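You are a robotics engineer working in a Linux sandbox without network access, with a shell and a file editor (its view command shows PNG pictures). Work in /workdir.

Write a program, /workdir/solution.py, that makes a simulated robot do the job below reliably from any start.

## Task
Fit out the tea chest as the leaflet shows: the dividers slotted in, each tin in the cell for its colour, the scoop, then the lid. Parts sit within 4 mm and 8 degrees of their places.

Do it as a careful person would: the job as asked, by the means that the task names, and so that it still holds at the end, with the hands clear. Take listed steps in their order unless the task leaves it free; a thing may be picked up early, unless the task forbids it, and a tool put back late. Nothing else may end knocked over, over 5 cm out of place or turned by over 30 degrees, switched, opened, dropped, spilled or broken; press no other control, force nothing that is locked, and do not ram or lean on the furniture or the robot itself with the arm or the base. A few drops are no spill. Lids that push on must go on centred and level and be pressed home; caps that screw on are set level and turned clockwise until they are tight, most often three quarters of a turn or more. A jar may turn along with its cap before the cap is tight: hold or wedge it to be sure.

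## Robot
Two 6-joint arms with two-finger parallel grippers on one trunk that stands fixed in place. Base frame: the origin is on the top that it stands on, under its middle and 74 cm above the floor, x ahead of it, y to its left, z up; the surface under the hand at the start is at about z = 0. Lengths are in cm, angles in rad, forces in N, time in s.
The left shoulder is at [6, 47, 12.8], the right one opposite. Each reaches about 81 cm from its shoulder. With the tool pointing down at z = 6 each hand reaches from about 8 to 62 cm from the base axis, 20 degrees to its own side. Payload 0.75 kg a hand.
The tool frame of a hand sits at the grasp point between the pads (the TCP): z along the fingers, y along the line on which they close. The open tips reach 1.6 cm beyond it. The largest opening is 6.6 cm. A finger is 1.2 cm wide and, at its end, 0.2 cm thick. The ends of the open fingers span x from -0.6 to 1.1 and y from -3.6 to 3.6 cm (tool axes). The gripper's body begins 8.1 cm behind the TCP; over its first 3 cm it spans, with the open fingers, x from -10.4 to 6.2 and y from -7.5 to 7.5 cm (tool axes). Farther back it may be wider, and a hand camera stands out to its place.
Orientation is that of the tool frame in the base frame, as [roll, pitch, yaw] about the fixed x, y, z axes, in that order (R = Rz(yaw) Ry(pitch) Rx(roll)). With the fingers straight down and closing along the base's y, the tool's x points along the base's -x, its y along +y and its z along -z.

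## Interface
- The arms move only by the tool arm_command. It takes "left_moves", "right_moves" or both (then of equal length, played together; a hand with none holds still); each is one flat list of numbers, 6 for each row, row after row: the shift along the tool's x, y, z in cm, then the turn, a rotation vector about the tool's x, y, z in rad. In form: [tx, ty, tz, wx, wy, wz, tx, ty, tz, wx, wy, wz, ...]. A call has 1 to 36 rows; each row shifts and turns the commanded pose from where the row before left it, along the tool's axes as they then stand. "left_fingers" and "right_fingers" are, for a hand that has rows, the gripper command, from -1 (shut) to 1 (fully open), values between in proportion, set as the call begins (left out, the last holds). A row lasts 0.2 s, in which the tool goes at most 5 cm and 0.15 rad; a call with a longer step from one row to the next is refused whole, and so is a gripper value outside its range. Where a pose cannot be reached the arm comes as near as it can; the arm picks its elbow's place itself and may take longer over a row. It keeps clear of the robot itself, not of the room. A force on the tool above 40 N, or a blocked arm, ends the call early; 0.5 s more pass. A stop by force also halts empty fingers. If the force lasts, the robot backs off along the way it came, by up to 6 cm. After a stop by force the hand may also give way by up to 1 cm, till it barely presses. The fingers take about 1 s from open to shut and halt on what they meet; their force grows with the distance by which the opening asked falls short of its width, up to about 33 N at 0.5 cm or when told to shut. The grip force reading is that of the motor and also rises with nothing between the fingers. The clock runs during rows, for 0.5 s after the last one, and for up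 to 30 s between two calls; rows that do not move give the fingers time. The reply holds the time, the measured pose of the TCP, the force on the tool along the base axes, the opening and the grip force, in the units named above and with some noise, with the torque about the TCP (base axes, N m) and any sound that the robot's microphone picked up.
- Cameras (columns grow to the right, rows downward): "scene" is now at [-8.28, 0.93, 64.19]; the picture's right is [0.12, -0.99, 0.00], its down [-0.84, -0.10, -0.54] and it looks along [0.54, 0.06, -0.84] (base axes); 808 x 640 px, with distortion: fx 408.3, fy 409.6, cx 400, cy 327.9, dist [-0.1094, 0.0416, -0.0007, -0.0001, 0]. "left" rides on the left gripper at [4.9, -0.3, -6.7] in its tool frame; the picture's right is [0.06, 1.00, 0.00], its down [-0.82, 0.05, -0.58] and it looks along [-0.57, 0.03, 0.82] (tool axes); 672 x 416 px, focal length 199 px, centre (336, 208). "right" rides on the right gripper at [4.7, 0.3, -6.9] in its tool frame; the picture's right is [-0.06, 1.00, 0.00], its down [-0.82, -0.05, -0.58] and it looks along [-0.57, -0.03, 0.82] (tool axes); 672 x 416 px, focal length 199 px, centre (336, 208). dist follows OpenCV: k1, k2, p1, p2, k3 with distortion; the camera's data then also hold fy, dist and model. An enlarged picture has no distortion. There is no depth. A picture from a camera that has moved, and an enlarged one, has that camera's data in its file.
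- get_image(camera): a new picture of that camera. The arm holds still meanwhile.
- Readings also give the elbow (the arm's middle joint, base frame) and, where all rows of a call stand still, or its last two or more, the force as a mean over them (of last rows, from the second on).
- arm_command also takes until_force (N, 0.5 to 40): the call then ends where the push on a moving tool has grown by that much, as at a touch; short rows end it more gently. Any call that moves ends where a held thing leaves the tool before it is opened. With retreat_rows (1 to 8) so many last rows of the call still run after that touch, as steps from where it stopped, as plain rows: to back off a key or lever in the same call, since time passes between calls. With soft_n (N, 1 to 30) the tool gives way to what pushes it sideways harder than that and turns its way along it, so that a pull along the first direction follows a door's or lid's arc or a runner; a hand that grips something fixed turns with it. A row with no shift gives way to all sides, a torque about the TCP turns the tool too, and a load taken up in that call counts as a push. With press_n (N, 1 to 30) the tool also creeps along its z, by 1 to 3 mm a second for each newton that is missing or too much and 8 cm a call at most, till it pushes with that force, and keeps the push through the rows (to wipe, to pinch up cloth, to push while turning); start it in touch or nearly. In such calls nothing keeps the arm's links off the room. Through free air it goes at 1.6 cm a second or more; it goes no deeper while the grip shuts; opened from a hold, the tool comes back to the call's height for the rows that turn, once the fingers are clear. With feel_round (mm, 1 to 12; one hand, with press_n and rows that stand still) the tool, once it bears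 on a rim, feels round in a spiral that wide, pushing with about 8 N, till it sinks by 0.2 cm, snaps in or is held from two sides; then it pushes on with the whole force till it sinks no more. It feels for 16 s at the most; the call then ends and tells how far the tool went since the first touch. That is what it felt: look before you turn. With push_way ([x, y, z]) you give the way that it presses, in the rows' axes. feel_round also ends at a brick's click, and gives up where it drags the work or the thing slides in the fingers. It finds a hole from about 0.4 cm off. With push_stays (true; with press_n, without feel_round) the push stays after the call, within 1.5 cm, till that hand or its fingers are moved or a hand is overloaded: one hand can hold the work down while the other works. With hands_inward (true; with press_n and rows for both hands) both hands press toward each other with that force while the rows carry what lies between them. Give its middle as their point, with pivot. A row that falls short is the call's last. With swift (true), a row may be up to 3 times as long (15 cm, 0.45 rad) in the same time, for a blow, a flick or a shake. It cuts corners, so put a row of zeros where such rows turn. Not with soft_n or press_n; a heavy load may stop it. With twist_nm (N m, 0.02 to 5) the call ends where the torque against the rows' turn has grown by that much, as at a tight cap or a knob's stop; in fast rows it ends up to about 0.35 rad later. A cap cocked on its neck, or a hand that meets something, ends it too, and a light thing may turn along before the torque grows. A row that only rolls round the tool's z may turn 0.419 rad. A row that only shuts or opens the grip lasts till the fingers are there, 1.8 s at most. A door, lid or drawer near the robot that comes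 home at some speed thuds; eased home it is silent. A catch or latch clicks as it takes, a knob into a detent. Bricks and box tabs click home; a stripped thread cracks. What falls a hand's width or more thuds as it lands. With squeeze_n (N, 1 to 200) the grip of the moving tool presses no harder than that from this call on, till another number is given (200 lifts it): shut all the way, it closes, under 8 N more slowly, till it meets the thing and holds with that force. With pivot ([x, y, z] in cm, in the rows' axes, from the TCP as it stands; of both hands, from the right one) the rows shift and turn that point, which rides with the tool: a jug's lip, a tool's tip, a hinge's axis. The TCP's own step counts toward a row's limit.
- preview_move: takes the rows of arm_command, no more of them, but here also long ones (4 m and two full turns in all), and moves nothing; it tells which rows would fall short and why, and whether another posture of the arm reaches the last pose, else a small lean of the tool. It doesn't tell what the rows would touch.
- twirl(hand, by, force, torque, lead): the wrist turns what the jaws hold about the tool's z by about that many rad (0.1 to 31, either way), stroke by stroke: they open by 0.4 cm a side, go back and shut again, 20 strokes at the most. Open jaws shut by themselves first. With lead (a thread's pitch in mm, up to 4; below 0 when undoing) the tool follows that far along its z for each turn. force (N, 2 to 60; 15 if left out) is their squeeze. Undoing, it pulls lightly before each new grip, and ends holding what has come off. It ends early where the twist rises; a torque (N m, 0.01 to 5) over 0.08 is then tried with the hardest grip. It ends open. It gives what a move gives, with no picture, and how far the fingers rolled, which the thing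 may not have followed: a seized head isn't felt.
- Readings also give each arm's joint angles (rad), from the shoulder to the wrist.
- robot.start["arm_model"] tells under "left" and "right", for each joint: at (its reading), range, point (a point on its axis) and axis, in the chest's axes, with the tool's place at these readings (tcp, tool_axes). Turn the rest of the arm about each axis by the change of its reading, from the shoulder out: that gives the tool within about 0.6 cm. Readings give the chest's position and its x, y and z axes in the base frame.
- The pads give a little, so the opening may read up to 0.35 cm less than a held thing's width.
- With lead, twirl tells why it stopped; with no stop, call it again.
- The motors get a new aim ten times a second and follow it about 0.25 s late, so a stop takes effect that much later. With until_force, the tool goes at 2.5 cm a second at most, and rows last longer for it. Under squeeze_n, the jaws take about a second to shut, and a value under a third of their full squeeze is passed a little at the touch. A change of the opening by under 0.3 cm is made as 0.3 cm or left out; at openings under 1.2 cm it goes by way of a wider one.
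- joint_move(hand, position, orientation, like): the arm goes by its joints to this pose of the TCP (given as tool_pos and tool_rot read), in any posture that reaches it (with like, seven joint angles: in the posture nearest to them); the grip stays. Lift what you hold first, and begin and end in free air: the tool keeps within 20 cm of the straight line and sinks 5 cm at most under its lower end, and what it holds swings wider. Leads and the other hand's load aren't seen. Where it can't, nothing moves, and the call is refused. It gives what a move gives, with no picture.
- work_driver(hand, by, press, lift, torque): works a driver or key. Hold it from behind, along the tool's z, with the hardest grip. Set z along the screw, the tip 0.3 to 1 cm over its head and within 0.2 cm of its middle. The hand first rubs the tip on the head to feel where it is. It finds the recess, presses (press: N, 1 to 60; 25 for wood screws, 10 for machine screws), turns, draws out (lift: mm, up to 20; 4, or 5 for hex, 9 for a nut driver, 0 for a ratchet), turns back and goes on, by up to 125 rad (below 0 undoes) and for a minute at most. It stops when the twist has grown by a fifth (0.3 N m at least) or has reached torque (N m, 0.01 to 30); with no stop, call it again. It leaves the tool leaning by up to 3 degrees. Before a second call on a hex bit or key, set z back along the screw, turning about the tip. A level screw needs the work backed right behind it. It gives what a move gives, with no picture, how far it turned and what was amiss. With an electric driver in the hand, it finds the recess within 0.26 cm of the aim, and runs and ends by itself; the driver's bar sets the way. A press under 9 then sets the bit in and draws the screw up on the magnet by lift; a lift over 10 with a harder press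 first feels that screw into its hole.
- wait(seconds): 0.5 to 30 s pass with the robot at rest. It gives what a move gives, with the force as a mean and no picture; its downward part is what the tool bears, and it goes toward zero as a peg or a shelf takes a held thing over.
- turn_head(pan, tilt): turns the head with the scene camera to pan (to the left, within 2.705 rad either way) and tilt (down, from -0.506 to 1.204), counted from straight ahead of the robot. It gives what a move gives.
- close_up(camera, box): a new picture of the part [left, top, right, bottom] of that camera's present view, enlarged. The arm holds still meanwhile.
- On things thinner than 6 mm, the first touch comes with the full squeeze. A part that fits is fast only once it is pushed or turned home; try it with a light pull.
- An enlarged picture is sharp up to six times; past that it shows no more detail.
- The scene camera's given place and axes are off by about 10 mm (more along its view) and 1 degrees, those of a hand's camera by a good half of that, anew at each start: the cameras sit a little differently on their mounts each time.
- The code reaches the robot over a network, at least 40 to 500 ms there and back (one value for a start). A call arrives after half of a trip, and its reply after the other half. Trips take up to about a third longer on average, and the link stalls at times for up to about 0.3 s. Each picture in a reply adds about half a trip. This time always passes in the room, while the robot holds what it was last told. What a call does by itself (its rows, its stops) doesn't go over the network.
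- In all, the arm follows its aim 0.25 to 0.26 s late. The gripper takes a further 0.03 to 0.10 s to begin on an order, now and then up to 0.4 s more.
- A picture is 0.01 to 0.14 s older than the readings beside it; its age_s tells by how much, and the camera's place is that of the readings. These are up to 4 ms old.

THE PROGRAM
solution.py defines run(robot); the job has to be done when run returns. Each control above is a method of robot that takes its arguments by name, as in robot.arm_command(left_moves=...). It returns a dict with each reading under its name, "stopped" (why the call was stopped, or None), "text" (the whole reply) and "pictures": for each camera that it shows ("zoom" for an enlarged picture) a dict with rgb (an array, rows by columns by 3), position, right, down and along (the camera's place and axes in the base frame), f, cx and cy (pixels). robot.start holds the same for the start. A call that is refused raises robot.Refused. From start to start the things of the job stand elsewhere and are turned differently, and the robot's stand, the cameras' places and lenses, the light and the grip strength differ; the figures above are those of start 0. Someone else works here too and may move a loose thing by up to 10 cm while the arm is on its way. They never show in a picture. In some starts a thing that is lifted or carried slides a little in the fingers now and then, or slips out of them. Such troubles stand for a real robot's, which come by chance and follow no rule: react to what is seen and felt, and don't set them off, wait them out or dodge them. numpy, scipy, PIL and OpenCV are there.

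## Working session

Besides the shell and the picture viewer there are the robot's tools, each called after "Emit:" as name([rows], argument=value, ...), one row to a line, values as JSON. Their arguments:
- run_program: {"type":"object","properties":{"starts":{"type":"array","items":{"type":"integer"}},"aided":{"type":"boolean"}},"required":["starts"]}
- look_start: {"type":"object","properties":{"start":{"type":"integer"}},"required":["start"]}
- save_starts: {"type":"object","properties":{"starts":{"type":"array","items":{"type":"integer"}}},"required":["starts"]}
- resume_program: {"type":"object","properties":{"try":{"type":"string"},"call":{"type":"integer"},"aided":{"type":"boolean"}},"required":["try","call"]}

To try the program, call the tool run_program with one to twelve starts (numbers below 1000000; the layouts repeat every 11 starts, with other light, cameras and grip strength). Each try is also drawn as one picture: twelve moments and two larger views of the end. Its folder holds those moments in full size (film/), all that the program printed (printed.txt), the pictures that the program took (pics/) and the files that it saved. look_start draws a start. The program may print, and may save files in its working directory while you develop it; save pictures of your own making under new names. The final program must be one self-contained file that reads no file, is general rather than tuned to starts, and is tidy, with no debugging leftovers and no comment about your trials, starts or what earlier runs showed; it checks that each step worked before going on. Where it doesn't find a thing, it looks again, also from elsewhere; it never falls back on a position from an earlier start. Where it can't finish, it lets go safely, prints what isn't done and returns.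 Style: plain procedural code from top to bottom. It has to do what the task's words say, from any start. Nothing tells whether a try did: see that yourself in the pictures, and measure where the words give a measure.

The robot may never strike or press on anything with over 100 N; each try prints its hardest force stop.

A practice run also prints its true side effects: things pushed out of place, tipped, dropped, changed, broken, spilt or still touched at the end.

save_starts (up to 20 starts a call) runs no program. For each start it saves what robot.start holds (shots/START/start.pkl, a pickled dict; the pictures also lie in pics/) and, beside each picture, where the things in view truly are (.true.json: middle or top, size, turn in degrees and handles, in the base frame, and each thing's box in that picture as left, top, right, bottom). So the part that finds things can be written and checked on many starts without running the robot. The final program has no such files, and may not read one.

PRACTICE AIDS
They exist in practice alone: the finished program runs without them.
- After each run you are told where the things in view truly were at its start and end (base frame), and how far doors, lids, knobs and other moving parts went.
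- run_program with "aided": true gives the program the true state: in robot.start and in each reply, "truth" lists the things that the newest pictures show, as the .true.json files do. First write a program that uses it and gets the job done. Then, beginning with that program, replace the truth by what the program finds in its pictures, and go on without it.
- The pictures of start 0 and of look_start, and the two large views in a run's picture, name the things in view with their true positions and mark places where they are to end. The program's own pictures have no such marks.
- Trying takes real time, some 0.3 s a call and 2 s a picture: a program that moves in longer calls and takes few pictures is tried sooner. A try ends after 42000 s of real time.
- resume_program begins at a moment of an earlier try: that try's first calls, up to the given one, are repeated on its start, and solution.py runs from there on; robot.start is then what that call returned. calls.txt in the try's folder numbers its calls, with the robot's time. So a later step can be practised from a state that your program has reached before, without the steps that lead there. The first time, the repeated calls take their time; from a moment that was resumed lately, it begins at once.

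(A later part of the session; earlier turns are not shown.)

```bash
cd /workdir && grep -n "PLAN long" runs/027_start51/log.txt | head; awk '/PLAN long/{f=1} f' runs/027_start51/log.txt | cut -c1-210 | sed 's/  */ /g' | head -120 | grep -v "read error"
```

```text
290:  290 PLAN long divider left  cost 0.45 hold (3.27 -0.00 3.48 | 180.0 9.7 -0.0) 3.0 to (0.00 2.20 1.00 | 0.0 0.0 90.0) 0.5s
 290 PLAN long divider left cost 0.45 hold (3.27 -0.00 3.48 | 180.0 9.7 -0.0) 3.0 to (0.00 2.20 1.00 | 0.0 0.0 90.0) 0.5s
 299 fit 199 chest q 0.95 n 526 [ 0.22 -0.05 0.24] [ 0.05 -0.23 0.18]
 299 fit 200 rest q 0.80 n 234 [-0.1 -0.26 0.03] [-0.01 0.01 0.22]
 302 fit 201 rest q 0.81 n 179 [-0.02 0.02 -0.02] [-0.02 0.05 -0.04]
 302 pick error [0.07 0.03 0.16] [ 0.01 0.24 -0.09] at [46.68 1.03] dz -0.01
 304 fit 202 rest q 0.80 n 189 [-0.01 -0.03 0.01] [-0.02 0.05 0.01]
 304 pick error [0.09 0.03 0.1 ] [-0.22 0.04 0.15] at [46.67 1. ] dz -0.02
 305 down error [0.09 0.05 0.01] [-0.27 0.1 0.09] force [1.1, -0.2, 1.7]
 307 gap 0.33 force 28.4 grip (-2.77 0.09 3.58 | 179.8 9.5 -0.1)
 312 fit 203 chest q 0.96 n 668 [ 0. -0. -0.] [-0. 0. 0.01]
 312 fit 204 chest q 0.95 n 1206 [ 0.06 -0. 0.01] [-0.01 0.01 0.03]
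 312 fit 205 chest q 0.85 n 274 [-0. 0.03 -0.04] [ 0.08 -0.11 -0.02]
 312 fit 206 long_divider q 0.95 n 276 [0.09 0.03 0.02] [ 0.02 -0.13 -0.04]
 316 fit 207 chest q 0.96 n 691 [ 0. -0. 0.] [-0. 0. 0.01]
 316 fit 208 chest q 0.95 n 1123 [ 0.06 -0. 0.02] [-0.01 -0. 0.03]
 316 fit 209 chest q 0.85 n 280 [-0.02 0.01 0.02] [ 0.1 -0.05 0.04]
 316 fit 210 long_divider q 0.94 n 308 [ 0.01 0. -0.02] [ 0.06 -0.19 0.12]
 316 seen error [0.02 0.14 0.23 0.12 0.14 0.28] grip (-2.69 0.02 3.57 | -179.9 9.2 0.1)
 321 fit 211 chest q 0.94 n 694 [-0. 0. -0.] [-0. 0. -0.01]
 321 fit 212 chest q 0.95 n 1108 [ 0.05 -0. 0.02] [-0.01 -0. 0.01]
 321 fit 213 chest q 0.84 n 278 [ 0.02 0.01 -0.02] [ 0.05 0.06 -0.07]
 321 fit 214 long_divider q 0.96 n 263 [-0.03 0.01 0.02] [ 0.12 0.06 -0.09]
 321 seen error [ 0.04 0.03 -0.17 0.07 0.03 -0.17] grip (-2.72 0.02 3.59 | -179.8 9.3 0.0)
 323 fit 215 chest q 0.93 n 732 [ 0. 0.02 -0. ] [0. 0. 0.01]
 323 fit 216 chest q 0.96 n 1106 [0.06 0. 0.02] [-0.01 -0. 0.02]
 323 fit 217 chest q 0.83 n 265 [-0.02 -0. -0. ] [ 0.01 0.03 -0. ]
 323 fit 218 long_divider q 0.90 n 305 [ 0.02 0.01 -0.02] [ 0.17 0.33 -0.27]
 323 stage 3.8 felt [ 0.15 -0.03 0.06 0.09 -0.03 0.04] seen [ 0.21 0.02 -0.03 0.06 0.01 0.09] force [0.1, 0.6, 1.6]
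 325 fit 219 chest q 0.94 n 734 [ 0. -0.02 -0.02] [-0.02 -0. -0.01]
 325 fit 220 chest q 0.96 n 1048 [ 0.06 -0.06 -0.01] [ 0.05 -0. 0.04]
 325 fit 221 chest q 0.79 n 263 [-0.09 -0.02 0.03] [ 0.07 0.07 -0.01]
 325 fit 222 long_divider q 0.95 n 274 [-0.05 0.01 0.01] [ 0.05 -1.34 0.04]
 325 stage 2.1 felt [ 0.26 -0.11 0.25 0.02 -0.12 0.28] seen [ 0.23 -0.09 0.57 0.06 -0.1 0.06] force [-2.5, 0.9, 6.6]
 328 fit 223 chest q 0.91 n 734 [-0. 0. -0.02] [-0.03 0. -0. ]
 328 fit 224 chest q 0.96 n 1042 [ 0.06 -0.04 -0.02] [ 0.03 -0. 0.05]
 328 fit 225 chest q 0.77 n 272 [ 0. 0.02 -0.01] [ 0.02 0.05 -0.04]
 328 fit 226 long_divider q 0.98 n 258 [-0.02 0. -0.01] [ 0.15 -1.42 0.03]
 328 stage 2.1 felt [ 0.19 -0.04 0.24 0.06 -0.05 -0.27] seen [ 0.15 -0.1 0.6 0.05 -0.13 -0.46] force [-1.3, 1.2, 6.8]
 330 fit 227 chest q 0.92 n 735 [ 0. -0. -0.03] [-0.03 0. -0.01]
 330 fit 228 chest q 0.96 n 1032 [ 0.07 -0.04 -0.02] [ 0.03 -0. 0.05]
 330 fit 229 chest q 0.78 n 276 [-0.02 -0.03 0.01] [-0.03 -0. 0.15]
 330 fit 230 long_divider q 0.95 n 262 [ 0. -0.01 0. ] [0.17 0.09 0.1 ]
 330 stage 2.1 felt [ 0.13 -0.1 0.6 0.05 -0.13 -0.51] seen [ 0.16 -0.11 0.57 0.05 -0.14 -0.51] force [-1.7, 2.5, 13.3]
 334 fit 231 chest q 0.41 n 694 [0.06 0.29 0.03] [ 0.03 -0. 0.08]
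 334 fit 232 chest q 0.23 n 1136 [ 0.12 0.26 -0. ] [-0. -0. 0.24]
 334 TROUBLE the chest is not where it was
 338 back away left 0.33 long divider
 338 back away right 6.58 None
 345 fit 233 chest q 0.00 n 1570 [0.32 0. 0. ] [-0. 0. 0.19]
 345 fit 234 rest q 0.96 n 354 [ 0.17 0.29 -0. ] [-0. 0.02 -0.1 ]
 345 displaced ['chest', 'orange tin']
 345 fit 235 chest q 0.46 n 256 [ 1.8 -0.97 0.01] [ 0. 0. -1.04]
 345 try chest [44. 56.4] q 0.46 cover 0.42
 345 fit 236 chest q 0.44 n 254 [ 1.65 -0.28 0.05] [ 0. 0. -0.34]
 345 try chest [45.2 60.4] q 0.44 cover 0.40
 345 fit 237 chest q 0.43 n 255 [1.82 2.27 0.16] [ 0. 0. -2.08]
 345 try chest [43.2 52.4] q 0.43 cover 0.40
 345 fit 238 chest q 0.34 n 262 [0.42 1.88 0.05] [ 0. 0. -1.34]
 345 try chest [50.8 63.2] q 0.34 cover 0.04
 345 fit 239 chest q 0.35 n 254 [ 2.08 0.16 -0.07] [ 0. 0. -1.49]
 345 try chest [48.8 52. ] q 0.35 cover 0.26
 345 fit 240 chest q 0.40 n 313 [0.7 1.04 0.03] [0. 0. 0.17]
 345 try chest [48. 57.2] q 0.40 cover 0.25
 345 fit 241 chest q 0.23 n 1405 [-1.52 -0.37 -0.02] [0. 0. 0.95]
 345 fit 242 chest q 0.22 n 1324 [-0.14 0.06 0.02] [ 0. 0. -1.02]
 345 fit 243 chest q 0.20 n 1406 [-0.2 0.15 0. ] [0. 0. 0.66]
 345 NOT found chest (44.00 55.05 -0.01 | 0.0 0.0 -12.1) 0.20/0.23
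 345 fit 244 orange_tin q 0.65 n 40 [ 0.09 -0.29 -0. ] [0. 0. 0.]
 345 try orange tin [65.2 52. ] q 0.65 cover 0.38
 345 fit 245 orange_tin q 0.46 n 39 [-0.34 -0.67 -0.04] [0. 0. 0.]
 345 try orange tin [59.6 48.4] q 0.46 cover 0.09
 345 fit 246 orange_tin q 0.42 n 48 [-1.08 -0.25 -0.06] [0. 0. 0.]
 345 try orange tin [55.6 59.2] q 0.42 cover 0.25
 345 fit 247 orange_tin q 0.58 n 38 [0.7 0.28 0.04] [0. 0. 0.]
 345 try orange tin [49.6 47.2] q 0.58 cover 0.22
 345 fit 248 orange_tin q 0.57 n 47 [-0.13 -0.12 -0.01] [0. 0. 0.]
 345 try orange tin [41.6 67.6] q 0.57 cover 0.11
 345 fit 249 orange_tin q 0.38 n 47 [-0.63 -0.98 -0.07] [0. 0. 0.]
 345 try orange tin [57.6 63.2] q 0.38 cover 0.17
 345 fit 250 orange_tin q 0.42 n 108 [ 0.07 -0.02 -0. ] [0. 0. 0.]
 345 found orange tin (65.36 51.70 -0.01 | 0.0 0.0 0.0) 0.25/0.42
 345 fit 251 chest q 0.44 n 243 [1.68 2.12 0.12] [ 0. 0. -1.4]
 345 try chest [44.8 56. ] q 0.44 cover 0.54
 345 fit 252 chest q 0.43 n 231 [1.22 3.03 0.14] [0. 0. 3.99]
 345 try chest [46. 60.] q 0.43 cover 0.44
 345 fit 253 chest q 0.36 n 276 [-0.59 0.16 0.03] [0. 0. 6.18]
 345 try chest [48.8 50.8] q 0.36 cover 0.32
 345 fit 254 chest q 0.39 n 260 [1.21 1.93 0.09] [0. 0. 0.62]
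 345 try chest [43.6 51.6] q 0.39 cover 0.49
 345 fit 255 chest q 0.41 n 245 [ 2.78 -1.23 0.12] [0. 0. 0.11]
 345 try chest [53.6 62.8] q 0.41 cover 0.07
 345 fit 256 chest q 0.40 n 260 [ 0.76 -0.23 0.03] [0. 0. 1.4]
 345 try chest [48.8 56.8] q 0.40 cover 0.36
 345 fit 257 chest q 0.21 n 1437 [-0.02 0.25 0.02] [ 0. 0. -0.95]
 345 fit 258 chest q 0.21 n 1515 [-1.05 -0.74 -0.01] [ 0. 0. -1.79]
 345 fit 259 chest q 0.22 n 1351 [-0.03 0.23 0. ] [ 0. 0. -0.35]
 345 NOT found chest (46.92 57.97 0.14 | 0.0 0.0 -14.4) 0.22/0.21
 345 fit 260 chest q 0.36 n 218 [ 0.33 0.27 -0. ] [0. 0. 2.81]
 345 try chest [49.2 52.8] q 0.36 cover 0.55
 345 fit 261 chest q 0.29 n 243 [0.19 2.64 0.1 ] [0. 0. 3.96]
 345 try chest [45.2 52. ] q 0.29 cover 0.55
 345 fit 262 chest q 0.28 n 298 [ 0.68 -1.92 -0.13] [0. 0. 2.26]
 345 try chest [41.2 51.2] q 0.28 cover 0.36
 345 fit 263 chest q 0.41 n 163 [-0.09 1.03 0.05] [0. 0. 3.81]
 345 try chest [53.2 53.6] q 0.41 cover 0.24
 345 fit 264 chest q 0.39 n 175 [ 1.1 -1.68 -0.08] [0. 0. 2.48]
 345 try chest [48.8 56.8] q 0.39 cover 0.56
 345 fit 265 chest q 0.33 n 316 [-1.36 -0.9 -0.03] [ 0. 0. -0.05]
 345 try chest [50. 48.8] q 0.33 cover 0.30
 345 fit 266 chest q 0.14 n 667 [ 0.12 -0.26 -0.02] [0. 0. 0.77]
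 345 fit 267 chest q 0.15 n 968 [-0.44 -0.17 0.03] [ 0. 0. -1.13]
 345 NOT found chest (47.96 54.67 -0.10 | 0.0 0.0 -50.8) 0.20/0.14
 345 NOT found chest True 0.00/0.00
 345 fit 268 chest q 0.29 n 66 [ 3.16 -0.38 0.42] [0. 0. 0.46]
 345 try chest [26.8 65.2] q 0.29 cover 0.05
 345 fit 269 chest q 0.42 n 60 [-0.1 -1.12 0.03] [0. 0. 0.17]
 345 try chest [51.6 63.6] q 0.42 cover -0.01
 345 fit 270 chest q 0.34 n 62 [-0.07 1.01 -0.02] [0. 0. 0.12]
```

```bash
cd /workdir && cat src/1_base.py
```

```text
"""Fits out the tea chest: dividers, tins, scoop and lid.

The scene camera finds the parts. Each arm is calibrated against the chest, and every grasp and
insertion is steered by fitting the edges of simple solid models to the pictures.
Lengths are in cm, angles in rad, and poses are 4 x 4 matrices in the base frame.
"""
from types import SimpleNamespace

import cv2
import numpy as np
from scipy.optimize import least_squares
from scipy.spatial.transform import Rotation
#DBGHEAD


class Trouble(Exception):
    """A step did not work out."""


# ---------------------------------------------------------------- geometry

def rot(turn):
    return cv2.Rodrigues(np.array(turn, float))[0]


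def turn_of(matrix):
    return cv2.Rodrigues(np.ascontiguousarray(matrix[:3, :3]))[0].ravel()


def frame(axes, origin):
    pose = np.eye(4)
    pose[:3, :3], pose[:3, 3] = axes, origin
    return pose


def at(x=0.0, y=0.0, z=0.0, yaw=0.0):
    return frame(rot([0, 0, yaw]), [x, y, z])


def on_table(pose):
    return at(*pose[:2, 3], 0, np.arctan2(pose[1, 0], pose[0, 0]))


def inv(pose):
    return frame(pose[:3, :3].T, -pose[:3, :3].T @ pose[:3, 3])


def apply(pose, points):
    return np.asarray(points, float) @ pose[:3, :3].T + pose[:3, 3]


def twist(change):
    """The pose for a shift (first three numbers) and a turn (last three)."""
    return frame(rot(change[3:]), change[:3])


def change_of(pose):
    return np.r_[pose[:3, 3], turn_of(pose)]


def norm(vectors):
    vectors = np.asarray(vectors)
    return np.sqrt(np.einsum("...i,...i", vectors, vectors))


def unit(vectors):
    return vectors / np.maximum(norm(vectors)[..., None], 1e-9)


def grid(*axes):
    return np.stack(np.meshgrid(*axes, indexing="ij"), -1).reshape(-1, len(axes)).astype(float)


def downward(x, y, z, yaw=0.0, lean=0.0):
    """A tool pose with the fingers down, leaning away from the camera's side by lean."""
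    return frame(rot([0, 0, yaw]) @ rot([0, np.pi - lean, 0]), [x, y, z])


# ---------------------------------------------------------------- the parts

# Colours are brightness, red less green and blue less green, as logarithms, against the table's.
COLOURS = {
    "table": (0, 0, 0), "wood": (0.1, 0.25, -0.48), "brown": (-0.6, 0.42, -0.27),
    "black": (-0.9, 0, 0), "green": (-0.3, -0.45, -0.43), "red": (-0.44, 0.92, -0.09),
    "yellow": (0.06, 0.16, -1.07), "blue": (-0.17, -0.32, 0.42), "white": (0.5, 0, 0),
    "purple": (-0.15, 0.3, 0.46), "orange": (-0.1, 0.6, -0.68),
}
# Places in the chest, as on the leaflet: x to its back, y to its left, z up from its underside.
FLOOR, RIM = 1.0, 5.0
GROOVES = (7.8, 2.6, -2.6, -7.8)
CELLS = {
    "yellow": (2.6, -5.2), "red": (2.6, 0), "green": (2.6, 5.2), "black": (2.6, 10.42),
    "orange": (-2.6, -5.2), "purple": (-2.6, 0), "white": (-2.6, 5.2), "blue": (-2.6, 10.42),
}
LONG_SEAT, SCOOP_SEAT = 2.2, -10.42
STAND_SLOTS = (6.6, 2.2, -2.2, -6.6)


def box(x, y, z):
    return "box", np.sort([x, y, z]).T.astype(float)


def cylinder(x, y, radius, z):
    return "cylinder", box((x - radius, x + radius), (y - radius, y + radius), z)[1]


def chest_solids():
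    solids = [box((-6.1, 6.1), (-13.9, 13.9), (0.25, FLOOR)), box((-5.02, 5.02), (-13.22, -12.82), (FLOOR, RIM))]
    for side in (1, -1):
        solids += [box((-6, 6), (side * 13.22, side * 13.8), (FLOOR, RIM)),
                   box((side * 5.42, side * 6), (-13.22, 13.22), (FLOOR, RIM))]
        solids += [cylinder(side * 5.0, end * 12.78, 0.35, (RIM, 5.75)) for end in (1, -1)]
        for half, z in ((0.25, (FLOOR, RIM - 0.2)), (0.375, (RIM - 0.2, RIM))):
            spans = zip([13.22] + [y - half for y in GROOVES], [y + half for y in GROOVES] + [-13.22])
            solids += [box((side * 5.02, side * 5.42), span, z) for span in spans]
            solids.append(box((side * half, side * 5.02), (12.82, 13.22), z))
    return solids


def solids_of(kind):
    """Each part's origin is under its middle; a divider's or the scoop's length is along x."""
    if kind == "chest":
        return chest_solids()
    if kind == "stand":
        rails = [box((-3.5, 3.5), (y + side * 0.25, y + side * 0.85), (1.2, 2.4))
                 for y in STAND_SLOTS for side in (1, -1)]
        return [box((-4, 4), (-8.5, 8.5), (0, 1.2))] + rails
    if kind == "rest":
        rails = [box((-6, 6), (side * 0.25, side * 0.85), (1.08, 2.28)) for side in (1, -1)]
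        return [box((-7.05, 7.05), (-2.42, 2.42), (0, 1.08))] + rails
    if kind == "short":
        ears = [box((side * 0.25, side * 5.35), (-0.2, 0.2), (1.7, 3.4)) for side in (1, -1)]
        return [box((-5.35, 5.35), (-0.2, 0.2), (0, 1.7))] + ears
    if kind == "long":
        notches = [y - LONG_SEAT for y in GROOVES]
        spans = zip([10.95] + [x - 0.24 for x in notches], [x + 0.24 for x in notches] + [-10.95])
        return [box((-10.95, 10.95), (-0.2, 0.2), (1.75, 3.4))] + [box(x, (-0.2, 0.2), (0, 1.75)) for x in spans]
    if kind == "tin":
        return [cylinder(0, 0, 2.21, (0.08, 6.12))]
    if kind == "scoop":
        return [cylinder(2.65, 0, 1.67, (0.05, 1.95)), box((-4.28, 1.1), (-0.68, 0.68), (0.08, 1.6))]
    walls = [box((side * 5.4, side * 6), (-13.8, 13.8), (0, 2.85)) for side in (1, -1)]
    ends = [box((-5.4, 5.4), (side * 13.2, side * 13.8), (0, 2.85)) for side in (1, -1)]
    knob = [cylinder(0, 0, 0.6, (2.85, 3.7)), cylinder(0, 0, 1.18, (3.7, 5.2))]
    return walls + ends + [box((-5.4, 5.4), (-1, 1), (2.45, 2.85))] + knob


def new_part(name, kind, colour="wood", solids=None):
    """base is what the part stands in, if anything, and seat its pose there; askew: it lies on other things."""
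    solids = solids or solids_of(kind)
    corners = np.vstack([bounds for _, bounds in solids])
    return SimpleNamespace(name=name, kind=kind, colour=colour, solids=solids, pose=None, base=None, seat=None,
                           askew=False, was=None, bounds=np.array([corners.min(0), corners.max(0)]))


def posed(part, pose):
    return SimpleNamespace(**{**vars(part), "pose": pose})


def distance(part, points):
    """Signed distance of each point from the part's surface."""
    local = apply(inv(part.pose), points)
    nearest = np.full(len(local), 1e3)
    for shape, (low, high) in part.solids:
        offset, half = np.abs(local - (low + high) / 2), (high - low) / 2
        if shape == "cylinder":
            offset, half = np.c_[norm(offset[:, :2]), offset[:, 2]], half[1:]
        beyond = offset - half
        nearest = np.minimum(nearest, norm(np.maximum(beyond, 0)) + np.minimum(beyond.max(1), 0))
    return nearest


def corners_of(part, pose):
    return apply(pose, grid(*part.bounds.T))


def middle_of(part, pose):
    """The pose of the part's middle."""
    return pose @ at(*part.bounds.mean(0))


def surface_of(part, spacing):
    """Evenly spread points on the part's surface, and the normals there (its own frame)."""
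    part, counts = posed(part, at()), np.ceil(np.ptp(part.bounds, axis=0) / spacing / 2) + 1
    points = part.bounds.mean(0) + spacing * grid(*[np.arange(-count, count) + 0.5 for count in counts])
    points = points[np.abs(distance(part, points) - 0.01) < spacing / 2]
    gaps = distance(part, points)
    normals = unit(np.stack([distance(part, points + 0.01 * way) - gaps for way in np.eye(3)], 1))
    return points - normals * gaps[:, None], normals


def levelled(part, pose):
    """The nearest pose in which the part lies flat on the table."""
    up = pose[2, :3] * (np.abs(pose[2, :3]) == np.abs(pose[2, :3]).max())
    if part.kind == "tin" and abs(pose[2, 2]) < 0.7:
        up = pose[2, :3] * [1, 1, 0]
    middle, up = middle_of(part, pose)[:3, 3], unit(up)
    height = 2.21 if part.kind == "tin" and up[2] == 0 else np.abs(up) @ np.ptp(part.bounds, axis=0) / 2
    tilt = np.cross(pose[:3, :3] @ up, [0, 0, 1])
    axes = rot(unit(tilt) * np.arcsin(norm(tilt))) @ pose[:3, :3]
    return frame(axes, [*middle[:2], height]) @ inv(middle_of(part, at()))


def finger_points(gap, side, heights):
    """Corners of a wedge-shaped finger's cross-sections at these heights over its tip (tool frame)."""
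    return np.array([[front * (0.475 + 0.29 * d), side * (gap / 2 + out), 1.6 - d]
                     for d in heights for front in (1, -1) for out in (0.061 * d, 0.15 + 0.254 * d)])


def finger_hulls(gap):
    """Convex pieces that together cover both fingers (tool frame)."""
    hulls = []
    for side in (1, -1):
        knuckle = grid((-2.4, 2.6), side * (gap / 2 + np.array([0.5, 3.4])), (-4.9, -8.5))
        hulls += [finger_points(gap, side, (0, 6.5)), np.vstack([finger_points(gap, side, (4.2,)), knuckle])]
    return hulls


def hand_shapes(gap):
    """Convex pieces that together cover a whole hand (tool frame)."""
    body = [grid((-3.5, 3.5), (-8, 8), (-8, -12)), grid((-11, 0), (-4, 4), (-8, -18)), grid((0, 6.4), (-2, 2), (-5.3, -11))]
    return finger_hulls(gap) + body


def hand_part(gap):
    """A hand as something to keep clear of."""
    pieces = [finger_points(gap, side, (height, height + 1.4)) for side in (1, -1) for height in (0, 1.4, 2.8)]
    pieces += hand_shapes(gap)[1:2] + hand_shapes(gap)[3:]
    solids = [box(*zip(piece.min(0), piece.max(0))) for piece in pieces]
    return new_part("hand", "hand", "black", solids + [cylinder(0, 0, 5, (-26, -8.1))])
```

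```bash
cd /workdir && for d in runs/02[1-7]*; do awk -v d=$d '/PLAN long/{f=1;s=""} /PLAN [a-z]* tin/{f=0} f&&/seen error/{last=$0} f&&/ stage /{ if($3=="3.8"){gsub(/ +/," ",last); sub(/.*seen error/,"",last); sub(/grip.*/,"",last); s=s "\n   M" last} x=$0; gsub(/ +/," ",x); sub(/.*seen/,"",x); s=s " |" $3 x} END{gsub(/force/,"F",s); print d s}' $d/log.txt; done | sed 's/runs\///; s/ 0\./ ./g; s/-0\./-./g; s/\[0\./[./g; s/, /,/g' | grep -v "^02[456]" | head -90 | cut -c1-260
```

```text
021_start24
   M [-.06 -.02 -.02 .02 -.02 -.14]  |3.8 [ .11 -.01 -.17 .05 -.01 -.03] F [-.8,-.2,1.9] |2.1 [ .07 -.06 -.13 .04 -.06 -.09] F [.1,-.9,.7] |1.0 [ .09 -.08 -.02 .06 -.08 . ] F [-1.0,-.4,2.6]
021_start25
   M [-.02 -.02 -.15 -.03 -.02 -.11]  |3.8 [ .04 -.07 -.07 .01 -.07 -.02] F [-.2,.4,1.1] |2.1 [ .04 .07 -.09 .04 .07 -.1 ] F [.7,.1,.8] |1.0 [ .03 -.04 -. .01 -.04 -.06] F [-.7,.4,3.7]
021_start26
   M [ .01 .04 -.01 .03 .04 -.02]  |3.8 [-.03 .01 -.16 .03 .01 -.15] F [-.2,-1.6,1.3] |2.1 [-.02 .01 -.11 .02 .01 -.08] F [-.3,-1.4,1.1] |1.0 [ .01 -.01 .04 .04 -.01 .04] F [-.6,-.1,5.2]
021_start27
   M [ .05 .08 -.28 -.01 .08 -.22]  |3.8 [. .05 .05 .01 .05 .06] F [.1,-1.9,1.0] |2.1 [-.04 .08 . .05 .08 -.06] F [.3,-1.8,1.2] |1.0 [-.06 -.02 .08 .11 -.01 -.13] F [.1,-.9,3.5]
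021_start28
   M [-.09 .24 -.57 -.02 .24 -.29]  |3.8 [-.19 -.07 -.11 -.04 -.06 -.17] F [.3,-.4,1.1] |2.1 [-.18 -.09 . -.01 -.09 -.18] F [-.3,-1.3,1.3] |1.0 [-.17 -.05 .12 -.01 -.05 .01] F [-.7,-.1,3.3]
021_start29
   M [ .04 . -.03 .03 . -.08]  |3.8 [ .07 -.05 -.18 .04 -.05 -.15] F [-.4,-.7,1.4] |2.1 [ .04 .02 -.11 .02 .02 -.12] F [-.7,-1.1,2.6] |1.0 [ .1 -.06 -.01 .05 -.06 .04] F [.5,-1.0,1.4]
021_start30
   M [ .03 .03 -.15 -.01 .03 -.11]  |3.8 [ .09 -.05 -.12 -.02 -.05 -.06] F [-.2,.5,1.5] |2.1 [ .1 .06 -.11 -. .05 -.05] F [-1.1,.3,.6] |1.0 [ .11 .07 -.01 .01 .06 .09] F [1.0,.4,4.8]
021_start31
   M [-.01 -.01 .05 .05 -.01 -.1 ]  |3.8 [-.13 -.02 .02 -.05 -.02 -.18] F [-.6,.1,2.1] |2.1 [-.17 .01 .15 -.03 .01 -.2 ] F [-.7,-.1,1.1] |1.0 [ .06 -.06 -.15 -.03 -.06 .05] F [-.4,.0,4.7]
021_start32
   M [ .04 -.04 -. -.03 -.04 -.11]  |3.8 [ .09 -.09 -.03 .01 -.09 -.15] F [1.2,-.2,1.9] |2.1 [ .08 -.06 -.13 .01 -.06 -.16] F [.8,.0,.7] |1.0 [ .12 -.03 -.05 . -.03 .06] F [.3,-.9,3.4]
021_start33
   M [-.03 . -.13 .02 .01 -.05]  |3.8 [-.03 -.09 -.15 .06 -.09 -.08] F [.8,-.3,1.9] |2.1 [ .03 -.03 -.13 .02 -.03 -.02] F [.7,-1.1,.3] |1.0 [ .05 -.05 .01 .02 -.05 .05] F [-.4,-.6,4.1]
022_start34
   M [ .06 -.04 -.1 . -.04 -.11]  |3.8 [ .04 -.1 -.01 .01 -.1 -.08] F [.1,1.1,1.3] |2.1 [ .06 -.08 -.13 .04 -.08 -.2 ] F [-.2,.1,.9] |1.0 [ .06 -.07 -.01 .03 -.07 -.06] F [.3,.5,3.2]
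022_start35
   M [ . .01 -.04 .07 .01 -.07]  |3.8 [-.08 .01 -.16 .03 .01 -.05] F [.2,-.9,.9] |2.1 [-.02 -.06 -.22 .02 -.06 -.07] F [-.6,-.6,1.5] |1.0 [-.01 -.09 -.01 .01 -.09 .11] F [-.5,.8,1.9]
022_start36
   M [ .04 -.06 -.05 -.02 -.06 -.14]  |3.8 [-.11 -.07 -.16 -.03 -.07 -.17] F [-.3,.7,1.1] |2.1 [-.01 .02 .08 -.02 .02 -.02] F [-.2,1.6,1.7] |1.0 [ .03 .03 .03 -. .03 -.03] F [-1.0,-1.1,9.8]
023_start37
023_start38
   M [ .02 .04 -.09 .02 .04 -.04]  |3.8 [-.03 .08 -.22 .05 .09 -.14] F [.2,-1.7,1.4] |2.1 [-. -.02 -.08 .01 -.02 .03] F [-.3,-1.3,1.6] |1.0 [ .06 -.05 .01 .03 -.05 . ] F [.2,-.7,4.0]
023_start39
023_start40
027_start44
   M [-.01 .05 -.12 -.03 .05 -.06]  |3.8 [ .05 .01 -.11 .04 .01 -.05] F [.4,.0,1.2] |2.1 [ .04 -. -.25 -.01 -. -.16] F [.0,-.8,1.3] |1.0 [ .09 -. -.01 .04 -.01 .06] F [-.4,-1.5,1.5]
027_start45
   M [ .05 .01 -.06 .05 .01 -.13]  |3.8 [ .04 -.02 -.01 .07 -.02 -.14] F [-.3,1.1,1.1] |2.1 [ .05 -.06 -.06 .05 -.06 -.2 ] F [-.3,.8,1.3] |1.0 [ .1 -.04 .02 .02 -.04 .02] F [-.4,.5,2.2]
027_start46
   M [ .04 .03 -.2 .08 .03 -.12]  |3.8 [ .04 -.02 -.14 .04 -.02 .08] F [-.3,-.9,.7] |2.1 [ .09 .01 -.28 .03 . .03] F [-.9,-1.2,1.2] |1.0 [ .1 -.04 -.09 .03 -.04 .16] F [-.9,-.1,3.3]
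027_start47
   M [-.04 -.01 -.09 .04 -.01 -.13]  |3.8 [-.03 -.1 .02 .06 -.1 -.05] F [1.0,.4,.6] |2.1 [-.02 .05 -.08 .07 .05 -.2 ] F [.5,.6,1.4] |1.0 [ .02 -.06 .04 .01 -.06 .03] F [-.1,.1,3.3]
027_start48
   M [-.04 .05 -.12 -.06 .05 -.07]  |3.8 [-.04 . -.1 -.02 . -.06] F [.8,-.8,1.2] |2.1 [-.06 -.02 -.09 -.04 -.02 -.02] F [-.1,-.8,1.2] |1.0 [-.04 -.05 .08 .02 -.05 .09] F [-.6,-.1,7.0]
027_start49
   M [ .05 -. -.21 .01 -.01 -.11]  |3.8 [ .01 -. -.11 -.01 -. -.01] F [.7,-.3,1.3] |2.1 [-.03 -.03 -.18 .01 -.03 -.06] F [-.6,-1.2,.9] |1.0 [ .03 -.06 . .04 -.06 .03] F [.0,.0,3.3]
027_start50
   M [ .06 -. -.12 -.06 -. -.03]  |3.8 [-.16 -.07 -.19 -.04 -.06 -.06] F [-.1,-.6,1.7] |2.1 [-.18 -.05 -.14 -.04 -.05 . ] F [-.2,-.9,1.1] |1.0 [-.15 -.08 .12 . -.08 .06] F [.1,1.1,5.2]
027_start51
   M [ .04 .03 -.17 .07 .03 -.17]  |3.8 [ .21 .02 -.03 .06 .01 .09] F [.1,.6,1.6] |2.1 [ .23 -.09 .57 .06 -.1 .06] F [-2.5,.9,6.6] |2.1 [ .15 -.1 .6 .05 -.13 -.46] F [-1.3,1.2,6.8] |2.1 [ .16 -.11 .57 .05 -.14 -.51] F [-1.7,2.5,13.3]
027_start52
   M [ .02 -.03 -.1 -.03 -.03 -.08]  |3.8 [ .02 -.05 -.06 -.09 -.05 -.08] F [.2,1.3,1.1] |2.1 [ .04 .05 -.12 -. .04 -.16] F [.4,1.0,1.9] |1.0 [ .07 -.01 -. .02 -.01 .06] F [-.6,.4,3.8]
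027_start53
   M [ .04 -.02 -.04 -.01 -.02 -.14]  |3.8 [-.02 -.06 -.14 -.05 -.06 -.13] F [.1,-.2,1.1] |2.1 [-.04 -.08 -.03 -.05 -.08 -.02] F [-.8,-.7,2.4] |1.0 [ .03 -.06 -.1 -.04 -.06 .06] F [-.1,.6,2.1]
027_start54
   M [-.04 .03 -.06 .01 .03 -.1 ]  |3.8 [ .12 -.03 -.16 .02 -.03 -.1 ] F [.1,-.5,2.6] |2.1 [ .14 -.09 .13 -.06 -.1 -.14] F [.7,-.7,1.5] |1.0 [ .09 -.1 .02 -. -.1 .06] F [-.9,.9,5.6]
```

```bash
cd /workdir && cat src/4_arm.py
```

```text
# ---------------------------------------------------------------- the arms

JOINTS = [0, 1, 3, 4, 5, 6]
FRICTION = np.array([0.0045, 0.0045, 0.0093, 0.0035, 0.0028, 0.005])  # how far each joint trails its command
BACK_OFF = np.array([0.015, 0.02, 0.025, 0.02, 0.02, 0.025])  # enough to reverse each joint for certain
OPEN = 6.6
WALL_Y = -60.0  # the wall beside the right arm
SAFE_LEVEL = 9.0  # above everything that stands on the table


def new_arm(robot, name):
    """offset, fix and eye come from calibration; drift is the last correction seen against the chest."""
    model, origin = robot.start["arm_model"][name], np.array(robot.start["chest position"])
    tool = frame(Rotation.from_matrix(np.array(model["tool_axes"]).T).as_matrix(), model["tcp"] + origin)
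    arm = SimpleNamespace(robot=robot, name=name, tool=tool, home=np.array(model["at"])[JOINTS],
                          axes=unit(np.array(model["axis"])[JOINTS]), points=np.array(model["point"])[JOINTS] + origin,
                          limits=np.array(model["range"])[JOINTS].T, offset=np.zeros(6), fix=at(0.26, 0, -0.2),
                          drift=np.eye(4), bias=np.zeros(6), way=np.zeros(6), held=None, hold=None, grip=None, width=0.0,
                          sure=False, parked=False, post=None)
    note(arm, robot.start)
    arm.mount = inv(arm.read) @ new_picture(robot.start["pictures"][name]).pose
    arm.eye = inv(arm.fix) @ arm.mount
    note(arm, robot.joint_move(hand=name, position=robot.start[name + "_tool_pos"],
                               orientation=robot.start[name + "_tool_rot"]), arm.read)
    return arm


def chain(arm, q):
    """The tool's pose, and each joint's axis and place, at these joint angles."""
    moved, axes, points = np.eye(4), [], []
    for axis, point, angle in zip(arm.axes, arm.points, q - arm.home):
        axes.append(moved[:3, :3] @ axis)
        points.append(moved[:3, :3] @ point + moved[:3, 3])
        turn = rot(axis * angle)
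        moved = moved @ frame(turn, point - turn @ point)
    return moved @ arm.tool, np.array(axes), np.array(points)


def solve(arm, pose, q=None):
    """Joint angles for a pose of the tool, from q or from an elbow-up posture; None if there are none."""
    wrist = apply(pose @ inv(arm.tool), arm.points[4]) - arm.points[1]
    if norm(wrist) > norm(arm.points[2] - arm.points[1]) + norm(arm.points[4] - arm.points[2]):
        return None
    if q is None:
        q = np.array([arm.axes[0, 2] * np.arctan2(wrist[1], wrist[0]), 0.1, 1.4, 0, 1.6, 0])
        now, axes, _ = chain(arm, q)
        between = now[:3, :3].T @ pose[:3, :3]
        q[5] = axes[5] @ now[:3, 2] * np.arctan2(between[1, 0] - between[0, 1], between[0, 0] + between[1, 1])
    for _ in range(40):
        now, axes, points = chain(arm, q)
        error = np.r_[pose[:3, 3] - now[:3, 3], 20 * turn_of(pose[:3, :3] @ now[:3, :3].T)]
        if norm(error) < 2e-3:
            return q
        slopes = np.hstack([np.cross(axes, now[:3, 3] - points), 20 * axes])
        step = np.linalg.solve(slopes @ slopes.T + 0.01 * np.eye(6), slopes @ error)
        q = q + step * min(1, 0.4 / np.abs(step).max())
    return None


def hand_pose(arm, q=None):
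    """Where the fingers truly are at these readings."""
    return arm.drift @ chain(arm, (arm.q if q is None else q) + arm.offset)[0] @ arm.fix


def joints_for(arm, pose, near=None, bend=0.2):
    """The readings that put the fingers at a pose with the elbow bent at least so far, or None."""
    q = solve(arm, inv(arm.drift) @ pose @ inv(arm.fix), near)
    if q is None:
        return None
    q = q - arm.offset
    within = (q > arm.limits[0] + 0.06).all() and (q < arm.limits[1] - 0.06).all()
    return q if within and q[2] > bend and q[4] > 0.3 else None


def need_joints(arm, pose, near=None):
    q = joints_for(arm, pose, near)
    if q is None:
        raise Trouble("the %s hand cannot reach %s" % (arm.name, pose[:3, 3].round(1)))
    return q


def note(arm, reply, command=None):
    """Takes in a reply's readings. A stop leaves the command at the measured pose."""
    turn = Rotation.from_euler("xyz", reply[arm.name + "_tool_rot"]).as_matrix()
    arm.read, arm.gap = frame(turn, reply[arm.name + "_tool_pos"]), reply[arm.name + "_finger_gap"]
    q = solve(arm, arm.read, np.array(reply[arm.name + "_joint angles"])[JOINTS])
    arm.q = np.array(reply[arm.name + "_joint angles"])[JOINTS] if q is None else q
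    arm.command = command
    if command is None or reply["stopped"]:
        arm.command, arm.aim, arm.way = arm.read, arm.q, np.zeros(6)
    DBG.t = reply["time_s"]; arm.reply = reply  #DBG


def send(arm, poses, opening=None):
    """Commands the tool through these poses, one row each unless a step is too long."""
    steps, last = [], arm.command
    for pose in poses:
        change = change_of(inv(last) @ pose)
        count = int(max(norm(change[:3]) / 4.5, norm(change[3:]) / 0.14)) + 1
        steps += [last @ twist(change * (i + 1) / count) for i in range(count)]
        last = pose
    for first in range(0, len(steps), 36):
        part = steps[first:first + 36]
        rows = np.ravel([change_of(inv(a) @ b) for a, b in zip([arm.command] + part, part)])
        order = {arm.name + "_moves": rows.round(7).tolist()}
        if opening is not None and first == 0:
            order[arm.name + "_fingers"] = float(np.clip(2 * opening / OPEN - 1, -1, 1))
        reply = arm.robot.arm_command(**order)
        note(arm, reply, part[-1])
        if reply["stopped"]:
            raise Trouble(reply["stopped"])


def set_fingers(arm, opening):
    send(arm, [arm.command], opening)


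def lead(arm, q):
    """The command that brings the joints to q: beyond it by their sag, and by friction the way they turn."""
    arm.way = np.clip(arm.way + (q - arm.aim) / 0.0015, -1, 1)
    arm.aim, arm.parked = q, False
    lever = norm((apply(chain(arm, q)[0], [0, 0, -12]) - arm.points[1])[:2])
    shoulder = 0.0005 * (lever - 8.5) * np.eye(6)[1]
    return q + arm.bias - shoulder - 0.0097 * np.eye(6)[2] + (FRICTION + 0.47 * shoulder) * arm.way


def follow(arm, path, opening=None):
    """Runs through joint angles, a row each."""
    send(arm, [chain(arm, lead(arm, q))[0] for q in [*path, path[-1]]], opening)


def glide(arm, q):
    """Goes a short way through free air by the joints, which ends more exactly than rows do."""
    command = lead(arm, q)
    pose = chain(arm, command)[0]
    try:
        reply = arm.robot.joint_move(hand=arm.name, position=pose[:3, 3].tolist(), like=np.insert(command, 2, 0).tolist(),
                                     orientation=Rotation.from_matrix(pose[:3, :3]).as_euler("xyz").tolist())
    except arm.robot.Refused:
        dbg('  glide refused')  #DBG
        follow(arm, eased(arm, arm.q, q))
        return
    note(arm, reply, pose)
    if reply["stopped"]:
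        raise Trouble(reply["stopped"])


def eased(arm, start, end):
    poses = [chain(arm, q)[0] for q in np.linspace(start, end, 5)]
    changes = np.array([change_of(inv(a) @ b) for a, b in zip(poses, poses[1:])])
    count = int(max(norm(changes[:, :3]).sum() / 2.6, norm(changes[:, 3:]).sum() / 0.09)) + 2
    return [start + (end - start) * (1 - np.cos(np.pi * (i + 1) / count)) / 2 for i in range(count)]


def slide(arm, goal, step=0.5):
    """Moves the fingers along a straight line."""
    start, path = hand_pose(arm, arm.aim), [arm.aim]
    change = change_of(inv(start) @ goal)
    count = int(max(norm(change[:3]) / step, norm(change[3:]) / 0.05)) + 1
    for i in range(count):
        path.append(need_joints(arm, start @ twist(change * (i + 1) / count), path[-1]))
    follow(arm, path[1:])


def lift(arm, height, step=0.4):
    """Goes straight up, or down, from where the hand was last sent."""
    slide(arm, at(z=height) @ hand_pose(arm, arm.aim), step)


def settle(arm, goal, run=0.0):
    """Comes down on a pose with every joint turning one known way, and learns by how much it missed.

    The last run cm of the way are straight down.
    """
    q = need_joints(arm, goal, arm.q)
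    above = need_joints(arm, at(z=run) @ goal, q)
    rise = 4 * (above - need_joints(arm, at(z=run - 0.5) @ goal, q))
    rise /= max(1, np.abs(rise).max() / 0.08)
    if hand_pose(arm)[2, 3] < goal[2, 3] + run - 0.5:
        glide(arm, need_joints(arm, at(z=goal[2, 3] + run - hand_pose(arm)[2, 3]) @ hand_pose(arm), q))
    glide(arm, above + np.where(rise < -0.004, -1, 1) * np.maximum(np.abs(rise), BACK_OFF))
    for stop in (above, q) if run else (q,):
        glide(arm, stop)
    miss = norm((hand_pose(arm) - goal)[:3, 3])
    if miss < 0.7:
        arm.bias = arm.bias + (0.85 if miss > 0.15 else 0.5) * (q - arm.q)


def arm_hulls(arm):
    """Convex pieces that together cover the arm (base frame)."""
    hand, points = hand_pose(arm), chain(arm, arm.q + arm.offset)[2]
    cube = grid(*[(-1, 1)] * 3)
    ball = np.vstack([cube * 0.68, np.eye(3), -np.eye(3)])
    links = [np.vstack([points[1] + 6 * ball, points[2] + 9 * ball]),
             np.vstack([points[2] + 6 * ball, points[4] + 4.5 * ball]),
             np.vstack([points[4] + 5.5 * ball, apply(hand, [0, 0, -12]) + 4.5 * ball]),
             np.vstack([points[1] * [1, 1, 0] + 12 * ball * [1, 1, 0.1], points[1] + 6 * ball])]
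    return [apply(hand, piece) for piece in hand_shapes(arm.gap)] + links


def hand_points(gap):
    """Points on the fingers, and on the rest of the hand (tool frame)."""
    heights = (-0.1, 0.6, 1.3, 1.8, 2.4, 3.3, 4.4, 5.5, 6.3)
    fingers = np.vstack([finger_points(gap, side, heights) for side in (1, -1)])
    fingers[:, 0] += 0.3 * np.sign(fingers[:, 0]) * (fingers[:, 2] < 0.5)
    fingers = np.vstack([fingers, np.unique(fingers * [0, 1, 1], axis=0)])
    body = np.vstack([grid((-2.4, 2.4), (-gap / 2 - 3, gap / 2 + 3), (-5.5,)), grid((3.3, 6.3), (-1.5, 1.5), (-5.5,)),
                      grid((-3.5, 3.5), (-7.5, -3, 3, 7.5), (-8.1, -12)), grid((-10.4, -7), (-3.5, 3.5), (-8.1, -13, -18))])
    return fingers, body


def room_around(world, points, ignore=()):
    """The least distance from the points to the table, the wall and everything that stands there."""
    least = min(points[:, 2].min(), points[:, 1].min() - WALL_Y)
    for part in world.fixtures + world.parts:
        if part.pose is not None and not any(part is other for other in ignore):
            local = apply(inv(part.pose), points)
            near = norm(local - np.clip(local, *part.bounds)) < least
            if near.any():
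                least = min(least, distance(part, points[near]).min())
    return least


def room_for(world, arm, q, gap, ignore=()):
    """The room that the fingers have, and the room that the rest of the arm has."""
    hand, (_, axes, points) = hand_pose(arm, q), chain(arm, q + arm.offset)
    corner = points[1] + rot(-0.2 * axes[1]) @ (points[2] - points[1])
    fingers, body = (room_around(world, apply(hand, some), ignore) for some in hand_points(gap))
    forearm = room_around(world, np.linspace(points[2], points[4], 7), ignore) - 4.5
    return fingers, min(body, forearm, corner[1] - 6.5 - WALL_Y)


def carried_points(arm):
    """Points on the fingertips and on what they hold (tool frame)."""
    points = hand_points(arm.gap)[0][:4]
    if arm.held is not None:
        spread = [np.linspace(low, high, int((high - low) / 3) + 2) for low, high in arm.held.bounds.T]
        points = np.vstack([points, apply(arm.grip, grid(*spread))])
    return points


def raised(arm, q, level):
    """Joint angles above q at which all that the hand carries is over level; drawn in if need be."""
    pose = hand_pose(arm, q)
    rise = max(level - apply(pose, carried_points(arm))[:, 2].min(), 0)
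    inward = unit((arm.points[1] - pose[:3, 3]) * [1, 1, 0])
    for pull in (0, 0.5, 1, 2, 3, 5, 8):
        above = joints_for(arm, at(*inward[:2] * pull, rise) @ pose, q, 0.3)
        if above is not None:
            return above
    return q


def other_arm(world, arm):
    return world.arms[arm is world.arms[0]]


def travel(world, arm, goal, opening=None):
    """Goes up, across and down to a pose."""
    other = other_arm(world, arm)
    world = SimpleNamespace(parts=world.parts, fixtures=world.fixtures + [posed(hand_part(other.gap), hand_pose(other))])
    arm.drift, arm.bias, arm.sure = np.eye(4), np.zeros(6), False
    end, carried, routes = need_joints(arm, goal), carried_points(arm), []
    for level, swing in [(SAFE_LEVEL + extra, swing) for swing in (0, 1) for extra in (0, 2, 5, 9)]:
        stops = [raised(arm, arm.q, level), raised(arm, end, level)]
        if swing:
            middle = np.mean(stops, 0)
            stops.insert(1, np.array([middle[0], 0.0, 1.55, 0, 1.6, middle[5]]))
        room = 9.0
        for q in np.vstack([np.linspace(a, b, 11)[1:-1] for a, b in zip(stops, stops[1:])]):
            points = apply(hand_pose(arm, q), carried)
            room = min(room, *room_for(world, arm, q, OPEN, [arm.held]), room_around(world, points, [arm.held]),
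                       points[:, 2].min() - SAFE_LEVEL + 2)
        routes.append((room, stops))
        if room > 1.2:
            break
    room, stops = max(routes, key=lambda route: route[0])
    if room < 1.2: dbg('   route room', room)  #DBG
    if room < 0:
        raise Trouble("the %s hand has no free way to %s" % (arm.name, goal[:3, 3].round(1)))
    stops = [arm.q, *stops, end]
    legs = [eased(arm, a, b) for a, b in zip(stops, stops[1:]) if np.abs(b - a).max() > 2e-3]
    follow(arm, sum(legs, []) or [end], opening)


def park(world, arms):
    """Brings arms to their own sides, out of the way and with their cameras toward the chest."""
    for arm in arms:
        if not arm.parked:
            side = np.sign(arm.points[1][1])
            travel(world, arm, downward(31, 2.5 + 47.5 * side, 29, -1.5 * side), OPEN if arm.held is None else None)
            arm.parked, arm.post = True, None
```

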